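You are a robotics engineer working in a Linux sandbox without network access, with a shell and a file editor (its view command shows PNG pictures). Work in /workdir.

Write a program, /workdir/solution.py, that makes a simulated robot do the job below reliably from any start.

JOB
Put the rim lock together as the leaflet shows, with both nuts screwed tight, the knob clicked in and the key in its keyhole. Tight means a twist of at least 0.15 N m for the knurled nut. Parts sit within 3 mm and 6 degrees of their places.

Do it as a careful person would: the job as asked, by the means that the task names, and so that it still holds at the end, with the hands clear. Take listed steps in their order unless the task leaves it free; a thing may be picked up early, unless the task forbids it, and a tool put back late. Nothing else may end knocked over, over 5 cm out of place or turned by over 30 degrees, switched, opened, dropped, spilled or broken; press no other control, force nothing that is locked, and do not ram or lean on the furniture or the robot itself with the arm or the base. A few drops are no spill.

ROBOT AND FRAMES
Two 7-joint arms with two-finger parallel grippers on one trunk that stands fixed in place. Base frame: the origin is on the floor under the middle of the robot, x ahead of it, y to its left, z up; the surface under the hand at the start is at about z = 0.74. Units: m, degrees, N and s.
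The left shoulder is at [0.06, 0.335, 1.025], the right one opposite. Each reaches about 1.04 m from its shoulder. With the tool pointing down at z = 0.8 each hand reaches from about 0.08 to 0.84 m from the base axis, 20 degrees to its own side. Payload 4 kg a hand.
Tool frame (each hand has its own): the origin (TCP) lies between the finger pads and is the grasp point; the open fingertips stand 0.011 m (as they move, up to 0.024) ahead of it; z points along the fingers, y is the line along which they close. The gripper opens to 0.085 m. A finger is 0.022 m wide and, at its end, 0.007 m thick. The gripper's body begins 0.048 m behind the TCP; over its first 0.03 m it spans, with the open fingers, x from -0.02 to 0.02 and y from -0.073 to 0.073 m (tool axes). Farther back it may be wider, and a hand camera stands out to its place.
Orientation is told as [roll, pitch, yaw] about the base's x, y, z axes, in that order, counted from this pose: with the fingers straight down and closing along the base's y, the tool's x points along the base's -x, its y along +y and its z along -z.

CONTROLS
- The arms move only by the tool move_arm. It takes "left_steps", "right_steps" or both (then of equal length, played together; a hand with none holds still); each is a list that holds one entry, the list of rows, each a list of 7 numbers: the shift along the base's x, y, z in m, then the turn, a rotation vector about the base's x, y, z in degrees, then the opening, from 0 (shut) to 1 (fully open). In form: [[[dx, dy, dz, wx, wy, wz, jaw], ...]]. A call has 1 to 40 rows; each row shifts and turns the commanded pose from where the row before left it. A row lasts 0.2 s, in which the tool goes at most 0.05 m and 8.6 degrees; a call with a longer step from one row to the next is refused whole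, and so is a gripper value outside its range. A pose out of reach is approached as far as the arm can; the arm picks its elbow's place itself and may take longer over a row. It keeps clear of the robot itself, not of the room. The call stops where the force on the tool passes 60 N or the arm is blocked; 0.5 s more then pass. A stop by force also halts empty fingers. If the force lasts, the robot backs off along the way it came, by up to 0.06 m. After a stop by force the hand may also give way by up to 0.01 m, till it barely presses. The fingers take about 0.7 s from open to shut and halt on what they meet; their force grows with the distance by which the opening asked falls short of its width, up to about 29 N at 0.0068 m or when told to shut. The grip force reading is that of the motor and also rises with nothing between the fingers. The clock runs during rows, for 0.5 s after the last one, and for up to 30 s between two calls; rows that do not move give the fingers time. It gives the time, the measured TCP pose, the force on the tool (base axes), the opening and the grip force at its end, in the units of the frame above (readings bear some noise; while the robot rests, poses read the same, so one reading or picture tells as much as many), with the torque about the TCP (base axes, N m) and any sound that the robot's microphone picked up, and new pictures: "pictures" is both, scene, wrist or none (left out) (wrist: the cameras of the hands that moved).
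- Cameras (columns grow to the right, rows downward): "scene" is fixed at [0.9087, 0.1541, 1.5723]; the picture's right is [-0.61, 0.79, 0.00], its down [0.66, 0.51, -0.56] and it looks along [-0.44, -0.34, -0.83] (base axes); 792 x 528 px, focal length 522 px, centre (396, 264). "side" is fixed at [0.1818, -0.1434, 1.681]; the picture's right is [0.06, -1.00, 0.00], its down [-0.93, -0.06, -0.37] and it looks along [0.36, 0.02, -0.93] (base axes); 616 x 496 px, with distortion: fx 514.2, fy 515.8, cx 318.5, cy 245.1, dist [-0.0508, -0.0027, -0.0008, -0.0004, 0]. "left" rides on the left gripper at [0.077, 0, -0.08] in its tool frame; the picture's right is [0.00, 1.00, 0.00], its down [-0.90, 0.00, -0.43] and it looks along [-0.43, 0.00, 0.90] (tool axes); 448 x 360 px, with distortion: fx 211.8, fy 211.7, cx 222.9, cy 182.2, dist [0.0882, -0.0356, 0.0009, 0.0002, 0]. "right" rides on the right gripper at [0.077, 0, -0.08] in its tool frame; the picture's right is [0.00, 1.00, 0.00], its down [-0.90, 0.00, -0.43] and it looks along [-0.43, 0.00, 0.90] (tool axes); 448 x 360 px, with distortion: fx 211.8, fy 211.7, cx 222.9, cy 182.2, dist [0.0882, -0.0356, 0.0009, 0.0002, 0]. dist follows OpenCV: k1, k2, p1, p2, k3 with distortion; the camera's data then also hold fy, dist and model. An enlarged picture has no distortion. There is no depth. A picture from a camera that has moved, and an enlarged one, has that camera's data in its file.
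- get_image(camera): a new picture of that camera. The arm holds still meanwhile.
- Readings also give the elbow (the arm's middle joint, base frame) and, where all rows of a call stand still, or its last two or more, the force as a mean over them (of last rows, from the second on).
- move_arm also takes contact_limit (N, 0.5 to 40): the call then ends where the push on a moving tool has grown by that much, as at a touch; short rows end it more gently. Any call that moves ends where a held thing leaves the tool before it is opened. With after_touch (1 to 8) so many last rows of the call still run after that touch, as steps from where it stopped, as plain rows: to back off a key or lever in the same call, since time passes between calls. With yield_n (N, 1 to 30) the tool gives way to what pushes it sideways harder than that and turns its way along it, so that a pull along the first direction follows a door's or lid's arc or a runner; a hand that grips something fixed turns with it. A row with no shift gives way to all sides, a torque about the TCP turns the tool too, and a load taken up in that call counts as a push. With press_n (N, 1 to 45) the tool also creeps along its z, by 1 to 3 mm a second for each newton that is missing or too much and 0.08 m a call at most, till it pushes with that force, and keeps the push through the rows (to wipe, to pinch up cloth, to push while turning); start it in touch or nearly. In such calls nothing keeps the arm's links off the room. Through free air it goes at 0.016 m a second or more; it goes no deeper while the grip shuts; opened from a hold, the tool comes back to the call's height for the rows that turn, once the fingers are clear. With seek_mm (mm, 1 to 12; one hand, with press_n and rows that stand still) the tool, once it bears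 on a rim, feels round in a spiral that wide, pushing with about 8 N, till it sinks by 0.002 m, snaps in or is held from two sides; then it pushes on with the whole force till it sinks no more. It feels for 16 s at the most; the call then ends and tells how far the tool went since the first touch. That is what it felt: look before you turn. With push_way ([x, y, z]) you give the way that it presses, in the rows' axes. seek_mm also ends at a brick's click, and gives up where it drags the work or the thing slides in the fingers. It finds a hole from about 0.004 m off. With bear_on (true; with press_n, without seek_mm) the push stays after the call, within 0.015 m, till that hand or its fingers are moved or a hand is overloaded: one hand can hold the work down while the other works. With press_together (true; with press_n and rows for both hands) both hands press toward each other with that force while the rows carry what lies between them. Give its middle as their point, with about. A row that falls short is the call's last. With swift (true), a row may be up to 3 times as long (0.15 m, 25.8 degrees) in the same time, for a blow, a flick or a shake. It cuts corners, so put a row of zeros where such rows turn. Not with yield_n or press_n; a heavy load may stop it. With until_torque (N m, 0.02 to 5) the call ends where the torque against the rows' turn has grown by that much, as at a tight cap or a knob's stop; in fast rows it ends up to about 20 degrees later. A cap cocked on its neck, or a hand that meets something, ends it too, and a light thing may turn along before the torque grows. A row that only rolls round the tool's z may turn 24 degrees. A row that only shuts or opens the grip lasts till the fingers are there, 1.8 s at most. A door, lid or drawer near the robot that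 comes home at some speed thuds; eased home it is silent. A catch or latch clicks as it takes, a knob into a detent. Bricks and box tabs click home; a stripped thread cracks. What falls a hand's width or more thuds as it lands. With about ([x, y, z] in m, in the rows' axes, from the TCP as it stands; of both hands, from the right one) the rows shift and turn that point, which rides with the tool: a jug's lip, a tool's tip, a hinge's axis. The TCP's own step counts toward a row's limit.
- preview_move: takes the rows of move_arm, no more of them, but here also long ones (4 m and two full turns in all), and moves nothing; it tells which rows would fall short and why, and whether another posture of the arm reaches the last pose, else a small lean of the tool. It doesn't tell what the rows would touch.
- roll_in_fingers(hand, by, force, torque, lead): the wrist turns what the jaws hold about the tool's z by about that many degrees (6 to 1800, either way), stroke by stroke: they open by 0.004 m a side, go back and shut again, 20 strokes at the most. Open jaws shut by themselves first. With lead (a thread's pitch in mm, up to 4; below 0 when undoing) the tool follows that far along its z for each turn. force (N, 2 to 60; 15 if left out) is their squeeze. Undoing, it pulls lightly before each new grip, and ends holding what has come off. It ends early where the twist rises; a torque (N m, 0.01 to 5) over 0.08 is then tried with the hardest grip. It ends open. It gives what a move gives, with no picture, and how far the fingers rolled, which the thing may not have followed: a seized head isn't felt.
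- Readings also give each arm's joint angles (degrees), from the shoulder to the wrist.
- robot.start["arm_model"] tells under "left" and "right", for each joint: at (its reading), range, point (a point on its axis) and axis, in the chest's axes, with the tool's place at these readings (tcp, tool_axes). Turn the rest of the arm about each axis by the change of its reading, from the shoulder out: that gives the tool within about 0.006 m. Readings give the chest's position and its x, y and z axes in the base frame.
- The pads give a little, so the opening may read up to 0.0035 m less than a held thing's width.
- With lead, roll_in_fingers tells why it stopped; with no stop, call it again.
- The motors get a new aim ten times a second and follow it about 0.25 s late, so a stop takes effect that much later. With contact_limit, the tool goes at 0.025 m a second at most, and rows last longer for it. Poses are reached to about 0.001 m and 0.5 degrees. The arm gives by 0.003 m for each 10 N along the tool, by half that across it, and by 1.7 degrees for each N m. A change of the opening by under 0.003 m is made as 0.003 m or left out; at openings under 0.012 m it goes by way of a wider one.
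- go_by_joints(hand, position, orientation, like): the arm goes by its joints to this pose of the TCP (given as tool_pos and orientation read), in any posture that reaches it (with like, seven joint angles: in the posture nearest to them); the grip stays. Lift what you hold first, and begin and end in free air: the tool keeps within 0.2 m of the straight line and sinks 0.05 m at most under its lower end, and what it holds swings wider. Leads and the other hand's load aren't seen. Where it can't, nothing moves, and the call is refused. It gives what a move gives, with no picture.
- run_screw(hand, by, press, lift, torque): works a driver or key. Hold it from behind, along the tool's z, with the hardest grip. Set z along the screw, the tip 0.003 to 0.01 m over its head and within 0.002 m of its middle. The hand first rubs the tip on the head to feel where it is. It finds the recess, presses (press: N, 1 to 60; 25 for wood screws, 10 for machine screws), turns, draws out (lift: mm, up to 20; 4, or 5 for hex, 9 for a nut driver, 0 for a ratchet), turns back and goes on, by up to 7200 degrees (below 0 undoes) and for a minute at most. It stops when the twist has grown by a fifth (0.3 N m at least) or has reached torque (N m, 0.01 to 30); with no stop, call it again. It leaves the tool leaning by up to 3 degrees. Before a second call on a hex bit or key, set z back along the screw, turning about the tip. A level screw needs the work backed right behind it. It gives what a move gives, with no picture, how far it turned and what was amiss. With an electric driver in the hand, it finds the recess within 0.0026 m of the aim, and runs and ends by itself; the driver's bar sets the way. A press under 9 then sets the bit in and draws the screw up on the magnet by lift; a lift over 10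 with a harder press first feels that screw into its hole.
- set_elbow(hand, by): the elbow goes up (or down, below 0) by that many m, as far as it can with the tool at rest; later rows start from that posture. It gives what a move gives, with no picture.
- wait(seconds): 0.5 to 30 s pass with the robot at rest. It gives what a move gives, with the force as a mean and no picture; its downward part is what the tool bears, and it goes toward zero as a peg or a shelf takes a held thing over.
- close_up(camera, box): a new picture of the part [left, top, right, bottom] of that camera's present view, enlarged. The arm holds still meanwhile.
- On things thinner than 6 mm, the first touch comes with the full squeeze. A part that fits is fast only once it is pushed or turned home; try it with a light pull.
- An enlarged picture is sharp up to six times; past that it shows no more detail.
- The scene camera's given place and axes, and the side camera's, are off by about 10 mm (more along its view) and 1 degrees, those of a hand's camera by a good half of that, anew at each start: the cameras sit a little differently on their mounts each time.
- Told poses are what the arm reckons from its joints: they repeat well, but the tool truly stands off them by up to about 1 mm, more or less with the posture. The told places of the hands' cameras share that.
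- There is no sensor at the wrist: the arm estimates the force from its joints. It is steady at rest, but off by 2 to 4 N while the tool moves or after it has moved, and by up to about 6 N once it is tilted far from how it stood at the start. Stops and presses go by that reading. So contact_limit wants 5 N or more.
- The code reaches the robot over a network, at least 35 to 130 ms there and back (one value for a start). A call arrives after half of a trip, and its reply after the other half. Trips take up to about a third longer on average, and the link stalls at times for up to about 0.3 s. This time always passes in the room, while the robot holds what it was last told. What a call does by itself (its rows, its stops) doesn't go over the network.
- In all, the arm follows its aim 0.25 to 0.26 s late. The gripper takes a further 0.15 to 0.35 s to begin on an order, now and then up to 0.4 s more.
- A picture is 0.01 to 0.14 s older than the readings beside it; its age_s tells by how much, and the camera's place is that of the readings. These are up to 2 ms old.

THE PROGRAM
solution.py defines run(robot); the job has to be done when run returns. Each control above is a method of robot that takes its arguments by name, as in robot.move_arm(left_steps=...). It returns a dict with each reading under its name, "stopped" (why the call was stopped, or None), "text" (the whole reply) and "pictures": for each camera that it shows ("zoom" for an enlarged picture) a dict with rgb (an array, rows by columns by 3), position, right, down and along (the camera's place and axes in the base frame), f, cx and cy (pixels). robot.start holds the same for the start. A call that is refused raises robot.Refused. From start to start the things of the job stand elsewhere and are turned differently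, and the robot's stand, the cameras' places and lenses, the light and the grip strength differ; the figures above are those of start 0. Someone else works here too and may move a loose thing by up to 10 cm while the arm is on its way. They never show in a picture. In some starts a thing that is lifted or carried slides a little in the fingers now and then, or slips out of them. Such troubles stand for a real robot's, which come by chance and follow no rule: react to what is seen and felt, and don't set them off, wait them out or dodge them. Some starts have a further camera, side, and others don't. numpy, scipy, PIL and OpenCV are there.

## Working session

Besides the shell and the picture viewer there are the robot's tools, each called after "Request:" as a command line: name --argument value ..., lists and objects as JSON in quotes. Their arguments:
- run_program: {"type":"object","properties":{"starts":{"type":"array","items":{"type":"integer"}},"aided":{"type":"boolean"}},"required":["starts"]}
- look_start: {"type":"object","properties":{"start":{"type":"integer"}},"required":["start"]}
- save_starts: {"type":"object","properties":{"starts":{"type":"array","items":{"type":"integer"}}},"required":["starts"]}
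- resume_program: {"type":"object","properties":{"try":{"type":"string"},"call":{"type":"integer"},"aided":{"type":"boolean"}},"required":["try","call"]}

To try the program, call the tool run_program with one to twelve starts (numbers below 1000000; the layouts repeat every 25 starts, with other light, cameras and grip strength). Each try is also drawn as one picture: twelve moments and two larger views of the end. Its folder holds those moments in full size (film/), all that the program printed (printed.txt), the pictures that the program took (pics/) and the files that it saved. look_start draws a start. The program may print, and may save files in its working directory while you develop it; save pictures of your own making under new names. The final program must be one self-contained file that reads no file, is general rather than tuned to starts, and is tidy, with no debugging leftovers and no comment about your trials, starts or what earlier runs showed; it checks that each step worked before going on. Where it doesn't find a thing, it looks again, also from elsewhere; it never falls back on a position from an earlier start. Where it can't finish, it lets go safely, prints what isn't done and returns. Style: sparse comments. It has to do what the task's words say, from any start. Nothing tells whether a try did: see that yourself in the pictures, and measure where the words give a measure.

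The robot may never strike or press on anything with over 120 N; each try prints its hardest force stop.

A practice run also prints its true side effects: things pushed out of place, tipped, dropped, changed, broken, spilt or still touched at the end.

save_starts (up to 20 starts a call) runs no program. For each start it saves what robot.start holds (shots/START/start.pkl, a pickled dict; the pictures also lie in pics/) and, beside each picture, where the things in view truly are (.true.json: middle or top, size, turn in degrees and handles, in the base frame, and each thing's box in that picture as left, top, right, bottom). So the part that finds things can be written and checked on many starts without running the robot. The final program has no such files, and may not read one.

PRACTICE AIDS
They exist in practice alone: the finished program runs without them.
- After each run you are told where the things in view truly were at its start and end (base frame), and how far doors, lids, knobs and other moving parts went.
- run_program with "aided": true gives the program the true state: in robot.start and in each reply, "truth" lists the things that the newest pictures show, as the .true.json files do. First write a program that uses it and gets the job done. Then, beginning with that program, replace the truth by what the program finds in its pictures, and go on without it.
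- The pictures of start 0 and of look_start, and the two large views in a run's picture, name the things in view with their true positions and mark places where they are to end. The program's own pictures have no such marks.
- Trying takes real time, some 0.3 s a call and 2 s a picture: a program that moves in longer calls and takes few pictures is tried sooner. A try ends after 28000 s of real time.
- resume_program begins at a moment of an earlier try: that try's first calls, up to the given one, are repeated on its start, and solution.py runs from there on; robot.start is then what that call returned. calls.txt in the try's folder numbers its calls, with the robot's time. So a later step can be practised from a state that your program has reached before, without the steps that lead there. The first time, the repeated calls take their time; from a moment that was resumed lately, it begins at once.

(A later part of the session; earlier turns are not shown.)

Request:
run_program --starts '[102,104,106,107,109,114,115,118]' --aided true

```text
start 102: the program ran to its end; ended at 1338 s after 690 calls; force stops 0; side effects: none; picture: runs/036_start102/film.png
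truly, at the start (base frame, m): latch bolt middle [0.391, -0.195, 0.747], turned -26.0 degrees; latch spring middle [0.524, 0.005, 0.753], turned -169.0 degrees; follower middle [0.661, -0.185, 0.75], turned -144.0 degrees; dead bolt middle [0.399, -0.301, 0.747], turned -31.0 degrees; brass lever middle [0.519, 0.051, 0.759], turned -90.0 degrees; blued lever middle [0.557, 0.051, 0.759], turned -90.0 degrees; lock cover middle [0.401, 0.049, 0.747], turned 124.0 degrees; door key middle [0.583, -0.333, 0.784], turned -90.0 degrees; knurled nut middle [0.497, -0.232, 0.746], turned 135.0 degrees; knurled nut middle [0.657, -0.337, 0.746], turned 2.0 degrees; door knob middle [0.662, -0.079, 0.755], turned -131.0 degrees; oak peg middle [0.42, 0.183, 0.767], turned -90.0 degrees; door board middle [0.512, 0.22, 0.781], turned -90.0 degrees; oak peg middle [0.42, 0.221, 0.767], turned -90.0 degrees; door board middle [0.552, 0.22, 0.781], turned -90.0 degrees; oak peg middle [0.42, 0.259, 0.767], turned -90.0 degrees
truly, at the end (base frame, m): latch bolt middle [0.582, -0.163, 0.762], turned -90.0 degrees; latch spring middle [0.585, -0.084, 0.76], turned -90.0 degrees; follower middle [0.564, -0.116, 0.762], turned -88.0 degrees; dead bolt middle [0.533, -0.172, 0.762], turned -90.0 degrees; brass lever middle [0.534, -0.153, 0.762], turned -90.0 degrees; blued lever middle [0.533, -0.154, 0.766], turned -91.0 degrees; lock cover middle [0.557, -0.14, 0.783], turned -90.0 degrees; door key middle [0.556, -0.156, 0.788], turned -89.0 degrees; knurled nut middle [0.559, -0.198, 0.784], turned 110.0 degrees; knurled nut middle [0.523, -0.082, 0.784], turned 6.0 degrees; door knob middle [0.559, -0.116, 0.796], turned 92.0 degrees; door stile middle [0.377, 0.54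, 0.76], turned -90.0 degrees; door stile middle [0.437, 0.54, 0.76], turned -90.0 degrees; oak peg middle [0.419, 0.803, 0.767], turned -90.0 degrees; oak peg middle [0.42, 0.259, 0.767], turned -90.0 degrees; setting plate middle [0.494, -0.8, 0.761], turned -90.0 degrees
The lock is assembled.

start 104: the program ran to its end; ended at 1284 s after 656 calls; force stops 0; side effects: none; picture: runs/036_start104/film.png
truly, at the start (base frame, m): latch bolt middle [0.415, -0.294, 0.747], turned 161.0 degrees; latch spring middle [0.602, 0.167, 0.745], turned -47.0 degrees; follower middle [0.606, 0.046, 0.759], turned 104.0 degrees; dead bolt middle [0.672, -0.282, 0.747], turned 69.0 degrees; brass lever middle [0.519, 0.101, 0.759], turned -90.0 degrees; blued lever middle [0.557, 0.101, 0.759], turned -90.0 degrees; lock cover middle [0.404, 0.0, 0.747], turned 170.0 degrees; door key middle [0.583, -0.283, 0.784], turned -90.0 degrees; knurled nut middle [0.441, -0.143, 0.746], turned -109.0 degrees; knurled nut middle [0.446, -0.219, 0.746], turned 69.0 degrees; door knob middle [0.689, -0.073, 0.755], turned 43.0 degrees; door board middle [0.512, 0.27, 0.781], turned -90.0 degrees; door board middle [0.552, 0.27, 0.781], turned -90.0 degrees; door board middle [0.592, 0.27, 0.781], turned -90.0 degrees; door board middle [0.632, 0.27, 0.781], turned -90.0 degrees; oak peg middle [0.42, 0.233, 0.767], turned -90.0 degrees
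truly, at the end (base frame, m): latch bolt middle [0.582, -0.114, 0.762], turned -90.0 degrees; latch spring middle [0.585, -0.034, 0.76], turned -90.0 degrees; follower middle [0.564, -0.066, 0.762], turned -89.0 degrees; dead bolt middle [0.533, -0.123, 0.762], turned -90.0 degrees; brass lever middle [0.534, -0.104, 0.762], turned -90.0 degrees; blued lever middle [0.533, -0.103, 0.766], turned -90.0 degrees; lock cover middle [0.557, -0.09, 0.783], turned -90.0 degrees; door key middle [0.557, -0.106, 0.788], turned -90.0 degrees; knurled nut middle [0.523, -0.032, 0.784], turned -110.0 degrees; knurled nut middle [0.559, -0.148, 0.784], turned 26.0 degrees; door knob middle [0.559, -0.066, 0.796], turned 91.0 degrees; door stile middle [0.377, 0.59, 0.76], turned -90.0 degrees; door stile middle [0.437, 0.59, 0.76], turned -90.0 degrees; oak peg middle [0.42, 0.309, 0.767], turned -90.0 degrees; setting plate middle [0.494, -0.75, 0.761], turned -90.0 degrees; oak peg middle [0.42, 0.271, 0.767], turned -90.0 degrees
The lock is assembled.

start 106: the program ran to its end; ended at 3067 s after 1453 calls; force stops 0; side effects: none; picture: runs/036_start106/film.png
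truly, at the start (base frame, m): latch bolt middle [0.673, 0.036, 0.747], turned 91.0 degrees; latch spring middle [0.671, 0.308, 0.745], turned 104.0 degrees; follower middle [0.414, -0.053, 0.75], turned 78.0 degrees; dead bolt middle [0.388, 0.101, 0.747], turned 137.0 degrees; brass lever middle [0.52, 0.25, 0.759], turned -90.0 degrees; blued lever middle [0.558, 0.25, 0.759], turned -90.0 degrees; lock cover middle [0.402, 0.26, 0.747], turned -112.0 degrees; door key middle [0.583, -0.134, 0.784], turned -90.0 degrees; knurled nut middle [0.664, 0.164, 0.746], turned 41.0 degrees; knurled nut middle [0.386, -0.097, 0.746], turned -123.0 degrees; door knob middle [0.674, -0.152, 0.755], turned 96.0 degrees; door board middle [0.512, 0.42, 0.781], turned -90.0 degrees; oak peg middle [0.42, 0.383, 0.767], turned -90.0 degrees; door board middle [0.552, 0.42, 0.781], turned -90.0 degrees; oak peg middle [0.42, 0.421, 0.767], turned -90.0 degrees; door board middle [0.592, 0.42, 0.781], turned -90.0 degrees
truly, at the end (base frame, m): latch bolt middle [0.581, 0.036, 0.762], turned -90.0 degrees; latch spring middle [0.584, 0.115, 0.76], turned 90.0 degrees; follower middle [0.564, 0.084, 0.762], turned -90.0 degrees; dead bolt middle [0.533, 0.027, 0.762], turned -90.0 degrees; brass lever middle [0.534, 0.046, 0.762], turned -90.0 degrees; blued lever middle [0.533, 0.046, 0.766], turned -90.0 degrees; lock cover middle [0.557, 0.059, 0.783], turned -90.0 degrees; door key middle [0.583, -0.134, 0.784], turned -90.0 degrees; knurled nut middle [0.559, 0.002, 0.784], turned -25.0 degrees; knurled nut middle [0.523, 0.118, 0.784], turned -161.0 degrees; door knob middle [0.559, 0.084, 0.796], turned 90.0 degrees; oak peg middle [0.42, 0.459, 0.767], turned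 -90.0 degrees; oak peg middle [0.42, 0.421, 0.767], turned -90.0 degrees; setting plate middle [0.494, -0.6, 0.761], turned -90.0 degrees; oak peg middle [0.42, 0.383, 0.767], turned -90.0 degrees; drum clamp plate middle [0.494, -0.652, 0.762], turned -90.0 degrees
Giving up: DEV CAP.
Not in place: door key.

start 107: the program ran to its end; ended at 1434 s after 741 calls; force stops 0; side effects: none; picture: runs/036_start107/film.png
truly, at the start (base frame, m): latch bolt middle [0.526, -0.001, 0.747], turned 118.0 degrees; latch spring middle [0.577, 0.12, 0.745], turned -30.0 degrees; follower middle [0.763, 0.03, 0.75], turned 18.0 degrees; dead bolt middle [0.515, -0.122, 0.747], turned 73.0 degrees; brass lever middle [0.619, 0.201, 0.759], turned -90.0 degrees; blued lever middle [0.657, 0.201, 0.759], turned -90.0 degrees; lock cover middle [0.501, 0.214, 0.747], turned -3.0 degrees; door key middle [0.683, -0.183, 0.784], turned -90.0 degrees; knurled nut middle [0.605, -0.077, 0.746], turned -174.0 degrees; knurled nut middle [0.434, -0.199, 0.746], turned -9.0 degrees; door knob middle [0.756, -0.067, 0.755], turned 18.0 degrees; oak peg middle [0.52, 0.333, 0.767], turned -90.0 degrees; oak peg middle [0.52, 0.371, 0.767], turned -90.0 degrees; door board middle [0.612, 0.37, 0.781], turned -90.0 degrees; oak peg middle [0.52, 0.409, 0.767], turned -90.0 degrees; door board middle [0.652, 0.37, 0.781], turned -90.0 degrees
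truly, at the end (base frame, m): latch bolt middle [0.682, -0.015, 0.762], turned -90.0 degrees; latch spring middle [0.684, 0.064, 0.76], turned -90.0 degrees; follower middle [0.664, 0.034, 0.762], turned -89.0 degrees; dead bolt middle [0.633, -0.022, 0.762], turned -90.0 degrees; brass lever middle [0.633, -0.003, 0.762], turned -90.0 degrees; blued lever middle [0.634, -0.004, 0.766], turned -90.0 degrees; lock cover middle [0.657, 0.01, 0.783], turned -90.0 degrees; door key middle [0.657, -0.006, 0.788], turned -90.0 degrees; knurled nut middle [0.659, -0.048, 0.784], turned 155.0 degrees; knurled nut middle [0.623, 0.068, 0.784], turned -14.0 degrees; door knob middle [0.659, 0.034, 0.796], turned -89.0 degrees; door stile middle [0.477, 0.69, 0.76], turned -90.0 degrees; oak peg middle [0.52, 0.409, 0.767], turned -90.0 degrees; oak peg middle [0.52, 0.371, 0.767], turned -90.0 degrees; door stile middle [0.537, 0.69, 0.76], turned -90.0 degrees; oak peg middle [0.52, 0.333, 0.767], turned -90.0 degrees
The lock is assembled.

start 109: the program ran to its end; ended at 1519 s after 750 calls; force stops 0; side effects: none; picture: runs/036_start109/film.png
truly, at the start (base frame, m): latch bolt middle [0.516, -0.273, 0.747], turned 47.0 degrees; latch spring middle [0.559, 0.173, 0.745], turned 129.0 degrees; follower middle [0.627, 0.162, 0.75], turned -116.0 degrees; dead bolt middle [0.48, -0.136, 0.747], turned -112.0 degrees; brass lever middle [0.619, 0.101, 0.759], turned -90.0 degrees; blued lever middle [0.657, 0.101, 0.759], turned -90.0 degrees; lock cover middle [0.504, 0.066, 0.747], turned -165.0 degrees; door key middle [0.683, -0.283, 0.784], turned -90.0 degrees; knurled nut middle [0.724, -0.165, 0.749], turned -150.0 degrees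; knurled nut middle [0.773, -0.228, 0.746], turned -109.0 degrees; door knob middle [0.575, -0.094, 0.755], turned 64.0 degrees; oak peg middle [0.52, 0.233, 0.767], turned -90.0 degrees; oak peg middle [0.52, 0.271, 0.767], turned -90.0 degrees; oak peg middle [0.52, 0.309, 0.767], turned -90.0 degrees; door board middle [0.612, 0.27, 0.781], turned -90.0 degrees; door board middle [0.652, 0.27, 0.781], turned -90.0 degrees
truly, at the end (base frame, m): latch bolt middle [0.682, -0.114, 0.762], turned -90.0 degrees; latch spring middle [0.684, -0.035, 0.76], turned 90.0 degrees; follower middle [0.664, -0.065, 0.762], turned -87.0 degrees; dead bolt middle [0.633, -0.123, 0.762], turned -90.0 degrees; brass lever middle [0.633, -0.104, 0.762], turned -90.0 degrees; blued lever middle [0.634, -0.104, 0.766], turned -90.0 degrees; lock cover middle [0.657, -0.09, 0.783], turned -90.0 degrees; door key middle [0.656, -0.106, 0.788], turned -90.0 degrees; knurled nut middle [0.659, -0.148, 0.784], turned 111.0 degrees; knurled nut middle [0.623, -0.032, 0.784], turned -116.0 degrees; door knob middle [0.659, -0.066, 0.796], turned -176.0 degrees; door stile middle [0.477, 0.59, 0.76], turned -90.0 degrees; door stile middle [0.537, 0.59, 0.76], turned -90.0 degrees; oak peg middle [0.52, 0.309, 0.767], turned -90.0 degrees
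The lock is assembled.

start 114: the program ran to its end; ended at 1450 s after 743 calls; force stops 0; side effects: none; picture: runs/036_start114/film.png
truly, at the start (base frame, m): latch bolt middle [0.42, -0.08, 0.747], turned -100.0 degrees; latch spring middle [0.761, 0.243, 0.745], turned -123.0 degrees; follower middle [0.547, 0.002, 0.75], turned -3.0 degrees; dead bolt middle [0.49, -0.018, 0.747], turned -104.0 degrees; brass lever middle [0.619, 0.251, 0.759], turned -90.0 degrees; blued lever middle [0.657, 0.251, 0.759], turned -90.0 degrees; lock cover middle [0.506, 0.113, 0.747], turned 167.0 degrees; door key middle [0.683, -0.133, 0.784], turned -90.0 degrees; knurled nut middle [0.529, -0.128, 0.746], turned -16.0 degrees; knurled nut middle [0.764, 0.121, 0.746], turned 155.0 degrees; door knob middle [0.689, -0.024, 0.764], turned 74.0 degrees; oak peg middle [0.52, 0.383, 0.767], turned -90.0 degrees; oak peg middle [0.52, 0.421, 0.767], turned -90.0 degrees; door board middle [0.612, 0.42, 0.781], turned -90.0 degrees; oak peg middle [0.52, 0.459, 0.767], turned -90.0 degrees; door board middle [0.652, 0.42, 0.781], turned -90.0 degrees
truly, at the end (base frame, m): latch bolt middle [0.682, 0.036, 0.762], turned -90.0 degrees; latch spring middle [0.684, 0.116, 0.76], turned -90.0 degrees; follower middle [0.664, 0.084, 0.762], turned -92.0 degrees; dead bolt middle [0.633, 0.027, 0.762], turned -90.0 degrees; brass lever middle [0.633, 0.047, 0.762], turned -90.0 degrees; blued lever middle [0.633, 0.047, 0.766], turned -90.0 degrees; lock cover middle [0.657, 0.061, 0.783], turned -90.0 degrees; door key middle [0.656, 0.044, 0.788], turned -90.0 degrees; knurled nut middle [0.623, 0.118, 0.784], turned -23.0 degrees; knurled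 nut middle [0.659, 0.002, 0.784], turned 135.0 degrees; door knob middle [0.659, 0.084, 0.796], turned 178.0 degrees; oak peg middle [0.52, 0.459, 0.767], turned -90.0 degrees; oak peg middle [0.52, 0.421, 0.767], turned -90.0 degrees; oak peg middle [0.52, 0.383, 0.767], turned -90.0 degrees; door stile middle [0.477, 0.74, 0.76], turned -90.0 degrees; setting plate middle [0.594, -0.6, 0.761], turned -90.0 degrees
The lock is assembled.

start 115: the program ran to its end; ended at 1543 s after 772 calls; force stops 0; side effects: none; picture: runs/036_start115/film.png
truly, at the start (base frame, m): latch bolt middle [0.459, -0.172, 0.747], turned -100.0 degrees; latch spring middle [0.377, 0.154, 0.745], turned -30.0 degrees; follower middle [0.566, 0.017, 0.748], turned -10.0 degrees; dead bolt middle [0.335, -0.183, 0.747], turned -102.0 degrees; brass lever middle [0.52, 0.1, 0.759], turned -90.0 degrees; blued lever middle [0.558, 0.1, 0.759], turned -90.0 degrees; lock cover middle [0.406, 0.012, 0.747], turned 121.0 degrees; door key middle [0.583, -0.284, 0.784], turned -90.0 degrees; knurled nut middle [0.622, 0.017, 0.746], turned 118.0 degrees; knurled nut middle [0.409, -0.265, 0.746], turned -1.0 degrees; door knob middle [0.691, -0.084, 0.776], turned -172.0 degrees; oak peg middle [0.42, 0.233, 0.767], turned -90.0 degrees; door board middle [0.512, 0.27, 0.781], turned -90.0 degrees; oak peg middle [0.42, 0.271, 0.767], turned -90.0 degrees; door board middle [0.552, 0.27, 0.781], turned -90.0 degrees; oak peg middle [0.42, 0.309, 0.767], turned -90.0 degrees
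truly, at the end (base frame, m): latch bolt middle [0.582, -0.114, 0.762], turned -90.0 degrees; latch spring middle [0.585, -0.035, 0.76], turned -90.0 degrees; follower middle [0.564, -0.066, 0.762], turned -89.0 degrees; dead bolt middle [0.533, -0.123, 0.762], turned -90.0 degrees; brass lever middle [0.534, -0.103, 0.762], turned -90.0 degrees; blued lever middle [0.533, -0.103, 0.766], turned -90.0 degrees; lock cover middle [0.557, -0.09, 0.783], turned -90.0 degrees; door key middle [0.557, -0.106, 0.788], turned -90.0 degrees; knurled nut middle [0.559, -0.148, 0.784], turned 78.0 degrees; knurled nut middle [0.523, -0.032, 0.784], turned -9.0 degrees; door knob middle [0.559, -0.066, 0.796], turned -89.0 degrees; door stile middle [0.377, 0.59, 0.76], turned -90.0 degrees; door stile middle [0.437, 0.59, 0.76], turned -90.0 degrees; oak peg middle [0.42, 0.309, 0.767], turned -90.0 degrees; setting plate middle [0.494, -0.75, 0.761], turned -90.0 degrees; oak peg middle [0.42, 0.271, 0.767], turned -90.0 degrees
The lock is assembled.

start 118: the program ran to its end; ended at 1421 s after 743 calls; force stops 0; side effects: none; picture: runs/036_start118/film.png
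truly, at the start (base frame, m): latch bolt middle [0.449, -0.167, 0.747], turned 68.0 degrees; latch spring middle [0.691, -0.087, 0.745], turned 10.0 degrees; follower middle [0.584, 0.104, 0.76], turned 39.0 degrees; dead bolt middle [0.337, -0.192, 0.747], turned 75.0 degrees; brass lever middle [0.519, 0.101, 0.759], turned -90.0 degrees; blued lever middle [0.557, 0.101, 0.759], turned -90.0 degrees; lock cover middle [0.381, 0.047, 0.747], turned 59.0 degrees; door key middle [0.583, -0.283, 0.784], turned -90.0 degrees; knurled nut middle [0.535, -0.313, 0.75], turned -111.0 degrees; knurled nut middle [0.685, -0.133, 0.746], turned -83.0 degrees; door knob middle [0.65, -0.29, 0.755], turned 91.0 degrees; door board middle [0.552, 0.27, 0.781], turned -90.0 degrees; door board middle [0.512, 0.27, 0.781], turned -90.0 degrees; door board middle [0.592, 0.27, 0.781], turned -90.0 degrees; door board middle [0.632, 0.27, 0.781], turned -90.0 degrees; oak peg middle [0.42, 0.233, 0.767], turned -90.0 degrees
truly, at the end (base frame, m): latch bolt middle [0.583, -0.115, 0.762], turned -90.0 degrees; latch spring middle [0.584, -0.035, 0.76], turned 90.0 degrees; follower middle [0.564, -0.066, 0.762], turned -90.0 degrees; dead bolt middle [0.533, -0.123, 0.762], turned -90.0 degrees; brass lever middle [0.533, -0.103, 0.762], turned -90.0 degrees; blued lever middle [0.534, -0.103, 0.766], turned -90.0 degrees; lock cover middle [0.558, -0.09, 0.783], turned -90.0 degrees; door key middle [0.557, -0.106, 0.788], turned -90.0 degrees; knurled nut middle [0.559, -0.148, 0.784], turned -64.0 degrees; knurled nut middle [0.523, -0.032, 0.784], turned -86.0 degrees; door knob middle [0.559, -0.066, 0.796], turned 89.0 degrees; door stile middle [0.377, 0.59,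 0.76], turned -90.0 degrees; door stile middle [0.437, 0.59, 0.76], turned -90.0 degrees; oak peg middle [0.42, 0.309, 0.767], turned -90.0 degrees; setting plate middle [0.494, -0.75, 0.761], turned -90.0 degrees; oak peg middle [0.42, 0.271, 0.767], turned -90.0 degrees
The lock is assembled.
```

```bash
cd /workdir; for d in runs/036*; do echo "== $d"; grep "!!\|DRAG\|TAKE OUT\|STAND UP" $d/log.txt | cut -c1-200 | uniq -c -f1; done; head -14 runs/036_start106/log.txt | cut -c1-220; awk '/SAVE door key/{f=1} f' runs/036_start106/log.txt | cut -c1-200 | grep -v "slid\|trim\|stopped:" | head -110
```

```text
== runs/036_start102
      1  281 !! The lock is assembled.
== runs/036_start104
      1  225 !! The lock is assembled.
== runs/036_start106
      1  144 !! Trying again: the latch bolt slipped out of the fingers.
      1  185 !! Trying again: the blued lever slipped out of the fingers.
      1  213 TAKE OUT latch bolt
      1  235 TAKE OUT latch spring
      1  265 !! Trying again: the latch spring was not gripped.
      1  291 TAKE OUT latch spring
      1  319 !! Trying again: the fingers met something on the way to the latch spring.
      1  348 TAKE OUT latch spring
      1  361 DRAG latch spring left 0 True [75.    0.11 -0.03] [-54.01  27.48  19.57]
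      1  426 TAKE OUT latch spring
      1  459 !! Trying again: the fingers met something on the way to the latch spring.
      1  477 TAKE OUT latch spring
      1  509 !! Trying again: the fingers met something on the way to the latch spring.
      1  526 TAKE OUT latch spring
      1  537 DRAG latch spring left 0 True [ 5.79  1.56 -0.  ] [-38.77  26.76  19.6 ]
      1  553 TAKE OUT latch spring
      1  578 !! Trying again: the fingers met something on the way to the latch spring.
      1  594 TAKE OUT latch spring
      1  625 !! Trying again: the fingers met something on the way to the latch spring.
      1  641 TAKE OUT latch spring
      1  652 DRAG latch spring left 0 True [-3. -0.  0.] [-33.39  26.87  19.64]
      1  666 DRAG blued lever left 0 True [ 5.98 10.4  -0.01] [-60.37  -0.74  20.63]
      1  683 TAKE OUT latch spring
      1  732 TAKE OUT follower
      1  758 DRAG blued lever left 0 True [20.28  5.47 -0.01] [-58.14   0.68  19.99]
      1  935 !! Trying again: the latch spring was not gripped.
      1  993 !! Trying again: the door knob slipped out of the fingers.
      1 1008 !! Giving up: DEV CAP.
      1 1008 !! Not in place: door key.
== runs/036_start107
      1  163 !! Trying again: the follower slipped out of the fingers.
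      1  209 !! Trying again: the knurled nut slipped out of the fingers.
      1  236 !! The lock is assembled.
== runs/036_start109
      1  176 !! Trying again: the dead bolt slipped out of the fingers.
      1  250 STAND UP right 2.3 tilts 22 18
      1  254 !! The lock is assembled.
== runs/036_start114
      1  233 !! The lock is assembled.
== runs/036_start115
      1  260 !! Trying again: the door knob was not gripped.
      1  289 !! The lock is assembled.
== runs/036_start118
      1  295 !! The lock is assembled.
   6 case 0.62 [0.56 0.05 0.73] -90.10870858547236
   8  cal left 0.75 [555.22  64.72 732.34] -89.62 0.45
  11  cal left 0.68 [564.72  57.89 733.37] -90.07 0.81
  13  cal left 0.73 [563.85  54.16 733.93] -89.26 0.31
  16  cal left 0.77 [567.02  59.84 734.72] -89.55 0.5
  17  cal left 0.68 [557.12  68.86 736.53] -89.54 0.21
  20  cal right 0.62 [552.06  66.25 736.95] -89.89 0.6
  23  cal right 0.66 [565.79  52.53 740.07] -90.46 0.73
  25  cal right 0.67 [564.86  61.4  732.3 ] -90.23 0.46
  27  cal right 0.72 [562.75  62.85 733.12] -89.84 0.35
  29  cal right 0.7 [562.61  66.63 734.07] -89.71 0.53
  30  mounts [ 5.33  1.34 -6.36  0.06  0.15  0.65 -4.49  1.49 -6.89  0.55 -0.24 -0.03] [0.98 1.03 0.8  0.82 0.55 0.69 0.5  0.32 0.39 0.22] case [558.35  59.8  739.72] -90.08624145041108 0.03061036397713766
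  35 leaflet 0.74 [ 18.65 170.4    3.28] 3.7025091276909263
  37 board 0.44 [-174.89   -0.65    0.34   -0.06    0.02    0.22]
```

```bash
cd /workdir && awk '/blued lever slipped/{f=1} f' runs/036_start106/log.txt | grep "SAVE\|!!\|found\|inspect .* moved\|TAKE\|DRAG\|PLAN\|ASIDE\|PASS\|closed\|short\|hover 0\|seated 0" | cut -c1-175 | head -150
```

```text
 185 !! Trying again: the blued lever slipped out of the fingers.
 185 == SAVE blued lever call 372 clock 598.9 537.4
 191  inspect blued lever 0.76 [-59.78  -0.37  20.67] moved [ 10.98  22.01 -13.44] up [-0.01  0.4  -0.92] fall 0.0
 200  inspect blued lever 0.74 [-59.69  -0.58  20.89] moved [-0.22 -0.09  0.22] up [-0.01  0.4  -0.91] fall 0.2
 213 TAKE OUT latch bolt
 215  inspect latch bolt 0.75 [25.74 24.66 22.18] moved [-0.39 -1.19  0.68] up [-0.01  0.    1.  ] fall 0.1
 223 ASIDE latch bolt right 3.2 open 7.6 11.1 tilts 8 9 skew 0 tip [9.87 0.   3.22] to [  20.01 -190.     14.33] [0. 0. 1.]
 223  hover 0.79 [-1.06  0.66  0.13] 0.5
 223  closed 7.9 7.6 [-0.14 -0.48 -0.08 -0.22 -0.06 -0.17]
 223 == SAVE latch bolt call 419 clock 615.6 700.5
 225  inspect latch bolt 0.81 [  19.89 -189.59    7.77] moved [0.36 0.1  0.41] up [-0.01  0.01  1.  ] fall 0.0
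 230  inspect blued lever 0.73 [-59.61  -1.86  21.03] moved [-1.28 -0.08  0.14] up [-0.02  0.41 -0.91] fall 0.2
 235 TAKE OUT latch spring
 245  inspect latch spring 0.64 [-53.95  26.34  20.45] moved [-0.74  0.15  0.9 ] up [-0.99 -0.1   0.01] fall 0.9
 265 ASIDE latch spring left 10.3 open 10.0 16.0 tilts 36 36 skew 0 tip [ -4.72  -0.49 -20.68] to [ 240.01 -130.     12.16] [-0.99 -0.1   0.  ]
 265  hover 0.74 [ 1.81  1.51 -0.12] 0.4
 265  closed 14.9 10.0 [ 0.52  0.44 -2.91 -0.24 -0.05  0.05]
 265 !! Trying again: the latch spring was not gripped.
 265 == SAVE latch spring call 463 clock 796.6 775.6
 276  inspect latch spring 0.67 [-55.02  27.79  19.62] moved [ 0.14 -0.44 -0.7 ] up [-0.99 -0.11 -0.  ] fall 0.1
 282  seated 0.68
 282 == SAVE latch bolt call 476 clock 822.7 775.6
 283  inspect latch bolt 0.72 [  20.6  -188.36    7.22] moved [ 1.23 -0.71 -0.55] up [-0.  0.  1.] fall -0.2
 287  inspect blued lever 0.8 [-59.65  -0.78  20.66] moved [ 1.08  0.04 -0.37] up [-0.02  0.4  -0.92] fall -0.1
 291 TAKE OUT latch spring
 302  inspect latch spring 0.76 [-54.14  27.68  20.3 ] moved [0.58 0.34 0.75] up [-0.99 -0.12  0.  ] fall 0.8
 319 ASIDE latch spring left 10.8 open 10.0 13.5 tilts 36 36 skew 0 tip [ -4.65  -0.56 -20.69] to [ 240.01 -130.     12.17] [-0.99 -0.12  0.  ]
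 319  hover 0.8 [ 0.9   1.09 -0.15] 0.3
 319    short 3.853905453682071
 319 !! Trying again: the fingers met something on the way to the latch spring.
 319 == SAVE latch spring call 506 clock 897.2 775.6
 330  inspect latch spring 0.73 [-54.21  27.44  19.89] moved [-1.15 -1.02 -0.25] up [-0.99 -0.11  0.  ] fall 0.4
 336  seated 0.7
 336 == SAVE latch bolt call 519 clock 921.0 775.6
 337  inspect latch bolt 0.73 [  20.72 -188.85    6.12] moved [-0.49 -0.12 -1.1 ] up [ 0.   -0.01  1.  ] fall -1.3
 343  inspect blued lever 0.75 [-59.25  -0.37  20.61] moved [ 0.41 -0.41 -0.04] up [-0.02  0.4  -0.92] fall -0.1
 348 TAKE OUT latch spring
 359  inspect latch spring 0.75 [-54.01  27.48  19.57] moved [0.38 0.2  0.01] up [-1.   -0.09  0.  ] fall 0.1
 361 DRAG latch spring left 0 True [75.    0.11 -0.03] [-54.01  27.48  19.57]
 361 == SAVE latch spring call 547 clock 984.2 775.6
 383  inspect latch spring 0.51 [-17.55  19.46  39.9 ] moved [-8.08 38.56 20.34] up [-0.19 -0.26  0.95] fall 0.1
 419  inspect latch spring 0.65 [-38.37  26.75  19.68] moved [  7.33  20.8  -20.22] up [-0.38 -0.93 -0.  ] fall 0.2
 422  inspect blued lever 0.78 [-59.85  -0.65  20.64] moved [-0.29  0.6   0.03] up [-0.01  0.39 -0.92] fall 0.1
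 426 TAKE OUT latch spring
 437  inspect latch spring 0.74 [-38.4   26.78  20.08] moved [0.03 0.03 0.39] up [-0.45 -0.89 -0.01] fall 0.5
 459 ASIDE latch spring left 12.3 open 10.0 13.5 tilts 45 45 skew 0 tip [-2.25 -4.44 -8.35] to [ 240.01 -129.99   23.35] [0. 0. 1.]
 459  hover 0.73 [0.55 1.14 0.01] 0.8
 459    short 6.019166260120636
 459 !! Trying again: the fingers met something on the way to the latch spring.
 459 == SAVE latch spring call 583 clock 1119.0 775.6
 469  inspect latch spring 0.71 [-39.34  27.05  19.57] moved [-0.28 -0.2  -0.52] up [-0.58 -0.81  0.01] fall -0.1
 473  inspect blued lever 0.83 [-60.18  -0.84  20.41] moved [-0.19  0.34 -0.23] up [-0.01  0.39 -0.92] fall -0.0
 477 TAKE OUT latch spring
 487  inspect latch spring 0.69 [-38.86  26.68  19.53] moved [-0.38 -0.48 -0.05] up [-0.64 -0.77 -0.  ] fall 0.1
 508 ASIDE latch spring left 11.6 open 10.0 13.5 tilts 45 45 skew 0 tip [-3.16 -3.84 -8.34] to [ 240.01 -129.99   23.35] [0. 0. 1.]
 509  hover 0.74 [ 1.36  2.17 -0.32] 1.3
 509    short 6.384574219484776
 509 !! Trying again: the fingers met something on the way to the latch spring.
 509 == SAVE latch spring call 611 clock 1202.0 775.6
 518  inspect latch spring 0.75 [-38.66  27.2   19.87] moved [-0.84 -2.38  0.66] up [-0.89 -0.46  0.  ] fall 0.4
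 522  inspect blued lever 0.76 [-59.68  -1.2   20.62] moved [-0.36 -0.51  0.21] up [-0.02  0.4  -0.92] fall -0.1
 526 TAKE OUT latch spring
 535  inspect latch spring 0.75 [-38.77  26.76  19.6 ] moved [-0.44  0.11 -0.27] up [-0.98 -0.19  0.  ] fall 0.1
 537 DRAG latch spring left 0 True [ 5.79  1.56 -0.  ] [-38.77  26.76  19.6 ]
 537 == SAVE latch spring call 635 clock 1266.5 775.6
 546  inspect latch spring 0.7 [-33.5   27.23  19.69] moved [-1.09  0.53  0.09] up [-1.    0.07  0.01] fall 0.2
 549  inspect blued lever 0.83 [-60.18  -0.61  20.61] moved [ 0.59  0.5  -0.01] up [-0.01  0.4  -0.91] fall -0.1
 553 TAKE OUT latch spring
 562  inspect latch spring 0.76 [-33.19  26.97  19.61] moved [-0.26 -0.31 -0.07] up [-0.97 -0.24  0.  ] fall 0.1
 578 ASIDE latch spring left 13.1 open 10.0 16.0 tilts 45 45 skew 0 tip [-4.84 -1.17 -1.33] to [ 240.01 -129.99   23.35] [0. 0. 1.]
 578  hover 0.78 [ 1.31  0.2  -0.04] 0.3
 578    short 12.234093048137614
 578 !! Trying again: the fingers met something on the way to the latch spring.
 578 == SAVE latch spring call 663 clock 1341.4 775.6
 588  inspect latch spring 0.74 [-32.81  27.34  19.56] moved [-0.94 -0.58 -0.01] up [-0.97 -0.26 -0.  ] fall 0.1
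 591  inspect blued lever 0.76 [-60.02  -0.75  20.63] moved [-0.14 -0.16  0.02] up [-0.02  0.4  -0.92] fall -0.0
 594 TAKE OUT latch spring
 604  inspect latch spring 0.74 [-32.74  27.07  19.61] moved [-0.27 -0.07  0.05] up [-0.96 -0.26 -0.01] fall 0.1
 625 ASIDE latch spring left 13.9 open 10.0 16.0 tilts 45 45 skew 0 tip [-4.8  -1.31 -1.35] to [ 240.01 -129.99   23.35] [0. 0. 1.]
 625  hover 0.77 [0.22 1.27 0.01] 0.3
 625    short 6.127000550360354
 625 !! Trying again: the fingers met something on the way to the latch spring.
 625 == SAVE latch spring call 688 clock 1420.9 775.6
 635  inspect latch spring 0.73 [-33.92  27.2   19.43] moved [-0.1  -0.09 -0.19] up [-1.   -0.01  0.  ] fall -0.0
 639  inspect blued lever 0.84 [-60.01  -0.7   20.51] moved [ 0.05 -0.01 -0.12] up [-0.01  0.39 -0.92] fall 0.0
 641 TAKE OUT latch spring
 651  inspect latch spring 0.72 [-33.39  26.87  19.64] moved [-0.32 -0.53  0.21] up [-1.    0.01 -0.01] fall 0.1
 652 DRAG latch spring left 0 True [-3. -0.  0.] [-33.39  26.87  19.64]
 652 == SAVE latch spring call 714 clock 1480.0 775.6
 662  inspect latch spring 0.71 [-35.63  27.44  19.59] moved [ 0.57 -0.76 -0.05] up [-1.    0.01  0.  ] fall 0.1
 665  inspect blued lever 0.83 [-60.37  -0.74  20.63] moved [-0.04  0.35  0.11] up [-0.01  0.4  -0.91] fall -0.0
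 666 DRAG blued lever left 0 True [ 5.98 10.4  -0.01] [-60.37  -0.74  20.63]
 666 == SAVE latch spring call 734 clock 1519.0 775.6
 675  inspect latch spring 0.68 [-35.34  27.28  20.05] moved [-0.16 -0.29  0.46] up [-1.    0.01  0.  ] fall -11.2
 679  inspect blued lever 0.88 [-59.02   0.96  20.07] moved [-8.69  4.65 -0.55] up [-0.15  0.   -0.99] fall 0.1
 683 TAKE OUT latch spring
 693  inspect latch spring 0.75 [-35.21  26.91  19.54] moved [-0.37 -0.13 -0.52] up [-1. -0. -0.] fall 0.0
 715 ASIDE latch spring left 13.8 open 10.0 13.5 tilts 45 45 skew 0 tip [-4.97 -0.01 -4.35] to [ 240.01 -129.99   23.35] [0. 0. 1.]
 716  hover 0.82 [ 1.04  2.3  -0.36] 2.0
 716  closed 9.6 10.0 [-1.49  0.12  0.3  -0.07  0.05 -0.02]
 717 == SAVE latch spring call 771 clock 1622.5 775.6
 726  inspect latch spring 0.71 [ 239.24 -129.9    16.34] moved [-0.03  1.3  -1.32] up [0.01 0.   1.  ] fall 0.0
 730  inspect blued lever 0.85 [-58.51   0.16  19.99] moved [-0.81 -0.51 -0.09] up [-0.15  0.01 -0.99] fall -0.0
 732 TAKE OUT follower
 734  inspect follower 0.84 [-23.48   6.25  24.39] moved [-0.4  -0.58  2.44] up [ 0.01 -0.    1.  ] fall -0.3
 742 ASIDE follower left 0.8 open 17.8 26.8 tilts 0 0 skew 0 tip [ 0. -0.  6.] to [ -19.99 -129.99   17.48] [0. 0. 1.]
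 743  hover 0.86 [ 1.29  0.46 -0.2 ] 0.5
 743  closed 18.2 17.8 [-1.17  0.12  0.54  0.25 -0.25  0.12]
 743 == SAVE latch spring call 811 clock 1698.9 775.6
 754  inspect latch spring 0.72 [ 241.12 -131.41   16.15] moved [-1.51 -1.88 -0.19] up [ 0.03 -0.02  1.  ] fall -0.2
 757  inspect blued lever 0.8 [-58.14   0.68  19.99] moved [ 0.53 -0.37  0.01] up [-0.15  0.   -0.99] fall -0.0
 758 DRAG blued lever left 0 True [20.28  5.47 -0.01] [-58.14   0.68  19.99]
 758 == SAVE latch spring call 829 clock 1743.0 775.6
 771  inspect latch spring 0.73 [ 240.21 -130.88   16.33] moved [0.52 0.92 0.18] up [0.02 0.   1.  ] fall 0.0
 774  inspect blued lever 0.87 [-45.56   2.21  20.23] moved [-3.93  7.7   0.24] up [-0.16  0.   -0.99] fall 0.1
 777 ASIDE blued lever left 4.0 open 19.8 23.3 tilts 9 0 skew 0 tip [14.  0.  5.] to [  40.   -110.      9.25] [-0.  0. -1.]
 777  hover 0.84 [0.71 0.12 0.25] 0.1
 777  closed 19.1 19.8 [-0.04 -0.29 -0.45 -0.13  0.22 -0.02]
 778 == SAVE latch spring call 860 clock 1802.0 775.6
 789  inspect latch spring 0.75 [ 241.01 -131.43   16.23] moved [-0.55 -0.8  -0.11] up [ 0.06 -0.02  1.  ] fall 0.0
 867 PASS latch spring right 3.1 open 10.0 19.0 tilts 3 46 skew 0 tip [ 0.  -0.  -2.8] to [ 240.04 -129.97   84.85] [0.64 0.32 0.7 ]
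 867 PASS latch spring left 5.5 open 10.0 19.0 tilts 78 9 skew 0 tip [ -0.08   0.02 -22.49] to [ 240.   -130.      5.05] [ 0.95 -0.3   0.  ]
 868  hover 0.72 [-0.78 -0.38  0.05] 0.2
 868  closed 9.9 10.0 [ 0.68 -0.16 -0.62 -0.15  0.24  0.23]
 869  hover 0.73 [ 3.41 -0.77 -0.83] 1.7
 869  closed 9.9 10.0 [ 0.27 -0.03  0.58  0.29 -0.1   0.07]
 871 == SAVE latch spring call 904 clock 1906.0 1889.5
 880  inspect latch spring 0.75 [ 242.16 -132.48    4.74] moved [-2.54 -1.92 -1.38] up [0.61 0.8  0.  ] fall -0.4
 881 PLAN latch spring left 1.4 open 10.0 19.0 tilts 0 2 skew 0 tip [-1.69 -2.21  0.  ] to [-53.8   27.14  23.87] [ 0.57  0.82 -0.  ]
 881  hover 0.75 [ 0.09 -0.19  0.01] 0.1
 881  closed 9.9 10.0 [-0.55 -0.15  0.99  0.08  0.13  0.16]
 883  down True short 2.82 miss [ 0.   -0.26] F [-1.2  0.4  1.1]
 886  seated 0.67
 886 == SAVE latch bolt call 938 clock 1959.0 1889.5
 888  inspect latch bolt 0.74 [  20.28 -188.6     7.46] moved [0.25 0.44 1.34] up [-0.    0.02  1.  ] fall -0.2
 888 PLAN latch bolt right 2.6 open 7.6 16.6 tilts 9 9 skew 0 tip [9.87 0.   3.22] to [24.55 25.05 21.5 ] [0. 0. 1.]
 888  hover 0.8 [ 0.06  0.93 -0.07] 0.3
 888  closed 7.9 7.6 [-0.07  0.48  0.2  -0.08  0.06  0.14]
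 890  down True short 1.31 miss [0.52 0.4 ] F [ 0.2 -1.1  3.5]
 890  seated 0.79
 897  seated 0.58
 897 == SAVE latch spring call 990 clock 1977.3 2024.8
 928  inspect latch spring 0.59 [-55.04  26.85  19.6 ] moved [ 0.05 -2.72 -0.14] up [-0.14  0.99  0.01] fall 0.1
 934  seated 0.56
 935 PLAN latch spring left 5.7 open 10.0 16.0 tilts 18 18 skew 0 tip [-0.43  0.37 -7.47] to [-53.8   27.13  23.94] [-0.77  0.64 -0.  ]
 935  hover 0.69 [0.84 0.28 0.01] 0.7
 935  closed 15.2 10.0 [-0.6  -0.54 -0.02  0.04  0.13  0.11]
 935 !! Trying again: the latch spring was not gripped.
 935 == SAVE latch spring call 1023 clock 2112.1 2096.6
 945  inspect latch spring 0.72 [-55.24  27.03  19.47] moved [-0.15 -2.87 -0.58] up [0.61 0.79 0.  ] fall -0.0
```

```bash
cd /workdir && sed -n '150,230p' src/j_plan.py; cat src/g_terrain.py; grep -n "inspect blued\|hover latch spring" runs/036_start106/log.txt | grep "\[v" | cut -c1-120
```

```text
    return best


def strokes_for(arms, terrain, part):
    """The straight ways in which the part can slide, the best first, each with whether it ends in room for a grip."""
    points = part.points
    sunk = min(terrain.gap(points, 0), 0) - 1.5 * MM
    grips, _, widths, _ = part.grips(part.T)
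    sound = [k for k, T in enumerate(part.T @ grips) if awkwardness(T) < 1.5 and part.bite(grips[k], widths[k])
             and min(arm.strain(T @ pose(-UP * HOVER)) + arm.strain(T) for arm in arms) < 9]
    picks, widths = part.T @ grips[sound], widths[sound] + 5
    options = []
    for way in ring(circle(0, 0, 1), 0):
        repeats = sum(way @ unit(old) > 0.8 for start, old in part.drags if np.linalg.norm(start - part.centre) < 0.008)
        for stroke in way * np.arange(3, 76, 3)[:, None] * MM:
            if terrain.gap(points + stroke, 0) < sunk:
                break
            free = np.flatnonzero(~terrain.fouls(pose(stroke) @ picks, widths))
            room = sum(terrain.crowding(pose(stroke) @ picks[k], widths[k]) < 9 for k in free[::len(free) // 12 + 1])
            hemmed = sum(np.mean(terrain.height(points + stroke, margin) > points[:, 2] + 2 * MM)
                         for margin in (5, 9, 18, 45))
            options.append((hemmed + 4 * repeats - 2 * np.sqrt(room) + 8 * np.linalg.norm(stroke), stroke, room > 0))
    return [option[1:] for option in sorted(options, key=lambda option: option[0])]


def plan_drag(arms, terrain, part):
    """A way to slide the part with shut fingers, or None."""
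    points = part.points
    tops = points[points[:, 2] > points[:, 2].max() - 1.5 * MM]
    top = tops[np.linalg.norm(tops - part.centre, axis=1).argmin()]
    spots = [(0, x, y) for x in (0, -7, 7) for y in (0, -4, 4)] + [(t, -9 * np.sign(t), 0) for t in (-30, -15, 15, 30)]
    poses = np.array([pose(top, turn(UP, yaw) @ DOWNWARD @ turn(Y, tilt)) @ at(-x, -y, -tip(0))
                      for yaw in range(0, 360, 15) for tilt, x, y in spots])
    for stroke, frees in strokes_for(arms, terrain, part)[:40:2]:
        costs = awkwardness(poses) + np.tile([np.hypot(x, y) / 5 for _, x, y in spots], 24)
        steps = [pose(step + UP * MM) for step in np.linspace(0, stroke, 4)]
        costs += [max(terrain.crowding(step @ T, 0) for step in steps) for T in poses]
        costs = costs + [np.maximum(arm.strain(poses), arm.strain(pose(UP * HOVER + stroke) @ poses)) for arm in arms]
        a, k = np.unravel_index(costs.argmin(), costs.shape)
        if np.isfinite(costs[a, k]):
            return Drag(arms[a], poses[k], stroke, frees)
    return None


# Keeping the hands off things.

class Terrain:
    """The height of everything on the bench, on a 1 mm grid; a margin widens the things by so many mm."""
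    ORIGIN, SHAPE = np.array([0, -0.9]), (1300, 1800)

    def __init__(self, bodies, bench):
        top = np.full(self.SHAPE, bench, np.float32)
        faces = []
        for model, T in bodies:
            for f in model.faces:
                f = apply(T, f)
                faces += zip(f[..., 2].max(1), np.rint((f[..., :2] - self.ORIGIN)[..., ::-1] / MM).astype(np.int32))
        for z, outline in sorted(faces, key=lambda f: f[0]):
            cv2.fillPoly(top, [outline], z)
        self.tops = {0: top}

    def height(self, points, margin=9):
        if margin not in self.tops:
            grow = cv2.dilate if margin > 0 else cv2.erode
            self.tops[margin] = grow(self.tops[0], np.ones((2 * abs(margin) + 1,) * 2))
        cells = np.clip(np.rint((points[..., :2] - self.ORIGIN) / MM), 0, np.array(self.SHAPE) - 1).astype(int)
        return self.tops[margin][cells[..., 0], cells[..., 1]]

    def gap(self, points, margin=9):
        return (points[:, 2] - self.height(points, margin)).min()

    def fall(self, points):
        """How far these points would fall to rest; less than zero if they are sunk in."""
        most = self.gap(points, -2)
        return most if most < 3 * MM else max(self.gap(points, 2), 0)

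    def rest(self, model, T):
        return pose(-UP * self.fall(apply(T, model.points[:800]))) @ T

    def airy(self, T, points, gap=10 * MM):
        return self.gap(apply(T, points)) > gap

    def fouls(self, poses, widths):
        """For many hand poses at once: whether something is where the fingertips shut."""
        x, side, out = np.array(list(itertools.product(range(-10, 11, 5), (-1, 1), (1, 3, 5, 7)))).T
        tips = np.dstack(np.broadcast_arrays(x, side * (widths[:, None] / 2 + out), tip(widths)[:, None])) * MM
        tips = np.einsum('gij,gpj->gpi', poses[:, :3, :3], tips) + poses[:, None, :3, 3]
        return (tips[..., 2] < self.height(tips, 0)).any(1)

    def crowding(self, T, width):
        """Zero for a hand with room around its fingers, infinite for one that touches something."""
        fingers, body = hand_points(round(width))
        if self.gap(apply(T, body), 5) > 3 * MM:
            fingers = apply(T, fingers)
            for margin, cost in ((9, 0), (5, 0.2), (2, 0.7), (0, 2)):
                if self.gap(fingers, margin) > 0.3 * MM:
                    return cost + 0.7 * (not self.airy(T, body))
        return np.inf


42: 132       [v009 hover latch spring] ERR [ 1.79  0.42 -0.15] tilt 90/0 yaw 14/104
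211: 184       [v045 inspect blued lever] ERR [ 1.18  0.97 -0.13] tilt 0/0 yaw -90/-90
212: 184       [v046 inspect blued lever] ERR [ 1.18  0.97 -0.13] tilt 0/0 yaw -90/-90
226: 191       [v048 inspect blued lever] ERR [ 2.07 -0.42 -0.63] tilt 157/156 yaw 176/176
227: 191       [v049 inspect blued lever] ERR [ 2.07 -0.42 -0.63] tilt 157/156 yaw 176/176
233: 200       [v050 inspect blued lever] ERR [ 1.85 -0.51 -0.42] tilt 156/156 yaw 176/176
234: 200       [v051 inspect blued lever] ERR [ 1.85 -0.51 -0.42] tilt 156/156 yaw 176/176
260: 230       [v058 inspect blued lever] ERR [ 0.57 -0.58 -0.27] tilt 156/156 yaw 175/176
261: 230       [v059 inspect blued lever] ERR [ 0.57 -0.58 -0.27] tilt 156/156 yaw 175/176
268: 265       [v062 hover latch spring] ERR [1.57 1.22 0.04] tilt 90/15 yaw 5/91
290: 287       [v069 inspect blued lever] ERR [ 1.65 -0.54 -0.64] tilt 156/156 yaw 176/176
291: 287       [v070 inspect blued lever] ERR [ 1.65 -0.54 -0.64] tilt 156/156 yaw 176/176
298: 319       [v073 hover latch spring] ERR [ 2.01  0.99 -0.14] tilt 90/15 yaw 0/91
323: 343       [v080 inspect blued lever] ERR [ 2.07 -0.95 -0.69] tilt 156/156 yaw 176/176
324: 343       [v081 inspect blued lever] ERR [ 2.07 -0.95 -0.69] tilt 156/156 yaw 176/176
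351: 422       [v088 inspect blued lever] ERR [ 1.78 -0.35 -0.66] tilt 157/156 yaw 175/176
352: 422       [v089 inspect blued lever] ERR [ 1.78 -0.35 -0.66] tilt 157/156 yaw 175/176
359: 459       [v092 hover latch spring] ERR [ 1.73  0.3  -0.19] tilt 90/15 yaw -4/86
371: 473       [v095 inspect blued lever] ERR [ 1.59 -0.01 -0.89] tilt 157/156 yaw 176/176
372: 473       [v096 inspect blued lever] ERR [ 1.59 -0.01 -0.89] tilt 157/156 yaw 176/176
379: 509       [v099 hover latch spring] ERR [ 2.44  1.8  -1.08] tilt 90/15 yaw -3/86
391: 522       [v102 inspect blued lever] ERR [ 1.23 -0.52 -0.68] tilt 156/156 yaw 176/176
392: 522       [v103 inspect blued lever] ERR [ 1.23 -0.52 -0.68] tilt 156/156 yaw 176/176
408: 549       [v108 inspect blued lever] ERR [ 1.82 -0.02 -0.69] tilt 156/156 yaw 176/176
409: 549       [v109 inspect blued lever] ERR [ 1.82 -0.02 -0.69] tilt 156/156 yaw 176/176
416: 578       [v112 hover latch spring] ERR [ 2.67  0.15 -0.71] tilt 90/15 yaw -1/89
428: 591       [v115 inspect blued lever] ERR [ 1.68 -0.17 -0.67] tilt 156/156 yaw 176/176
429: 591       [v116 inspect blued lever] ERR [ 1.68 -0.17 -0.67] tilt 156/156 yaw 176/176
436: 625       [v119 hover latch spring] ERR [ 1.69  0.77 -0.66] tilt 90/15 yaw -1/89
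448: 639       [v122 inspect blued lever] ERR [ 1.74 -0.18 -0.79] tilt 157/156 yaw 176/176
449: 639       [v123 inspect blued lever] ERR [ 1.74 -0.18 -0.79] tilt 157/156 yaw 176/176
465: 665       [v128 inspect blued lever] ERR [ 1.7   0.17 -0.68] tilt 156/156 yaw 176/176
466: 665       [v129 inspect blued lever] ERR [ 1.7   0.17 -0.68] tilt 156/156 yaw 176/176
478: 679       [v132 inspect blued lever] ERR [ 1.4  -0.18 -0.23] tilt 171/171 yaw 178/178
479: 679       [v133 inspect blued lever] ERR [ 1.4  -0.18 -0.23] tilt 171/171 yaw 178/178
486: 716       [v136 hover latch spring] ERR [ 2.35  2.27 -1.1 ] tilt 90/15 yaw -57/87
501: 730       [v140 inspect blued lever] ERR [ 0.59 -0.69 -0.32] tilt 171/172 yaw 178/178
502: 730       [v141 inspect blued lever] ERR [ 0.59 -0.69 -0.32] tilt 171/172 yaw 178/178
524: 757       [v148 inspect blued lever] ERR [ 1.12 -1.05 -0.31] tilt 171/172 yaw 178/178
525: 757       [v149 inspect blued lever] ERR [ 1.12 -1.05 -0.31] tilt 171/172 yaw 178/178
537: 774       [v152 inspect blued lever] ERR [ 1.63 -0.64 -1.07] tilt 171/171 yaw 175/175
538: 774       [v153 inspect blued lever] ERR [ 1.63 -0.64 -1.07] tilt 171/171 yaw 175/175
557: 868       [v158 hover latch spring] ERR [-0.22 -1.39  0.06] tilt 4/90 yaw -116/-106
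565: 869       [v160 hover latch spring] ERR [ 3.4   0.23 -0.18] tilt 44/116 yaw 81/-60
580: 881       [v164 hover latch spring] ERR [ 1.59 -1.36 -0.47] tilt 90/143 yaw -138/133
655: 935       [v180 hover latch spring] ERR [ 2.14  2.87 -0.19] tilt 89/105 yaw 179/90
702: 958       [v191 inspect blued lever] ERR [ 1.14 -0.45  0.01] tilt 179/180 yaw 179/180
703: 958       [v192 inspect blued lever] ERR [ 1.14 -0.45  0.01] tilt 179/180 yaw 179/180
727: 963       [v197 inspect blued lever] ERR [ 1.99 -0.79  0.05] tilt 0/0 yaw 90/90
728: 963       [v198 inspect blued lever] ERR [ 1.99 -0.79  0.05] tilt 0/0 yaw 90/90
```

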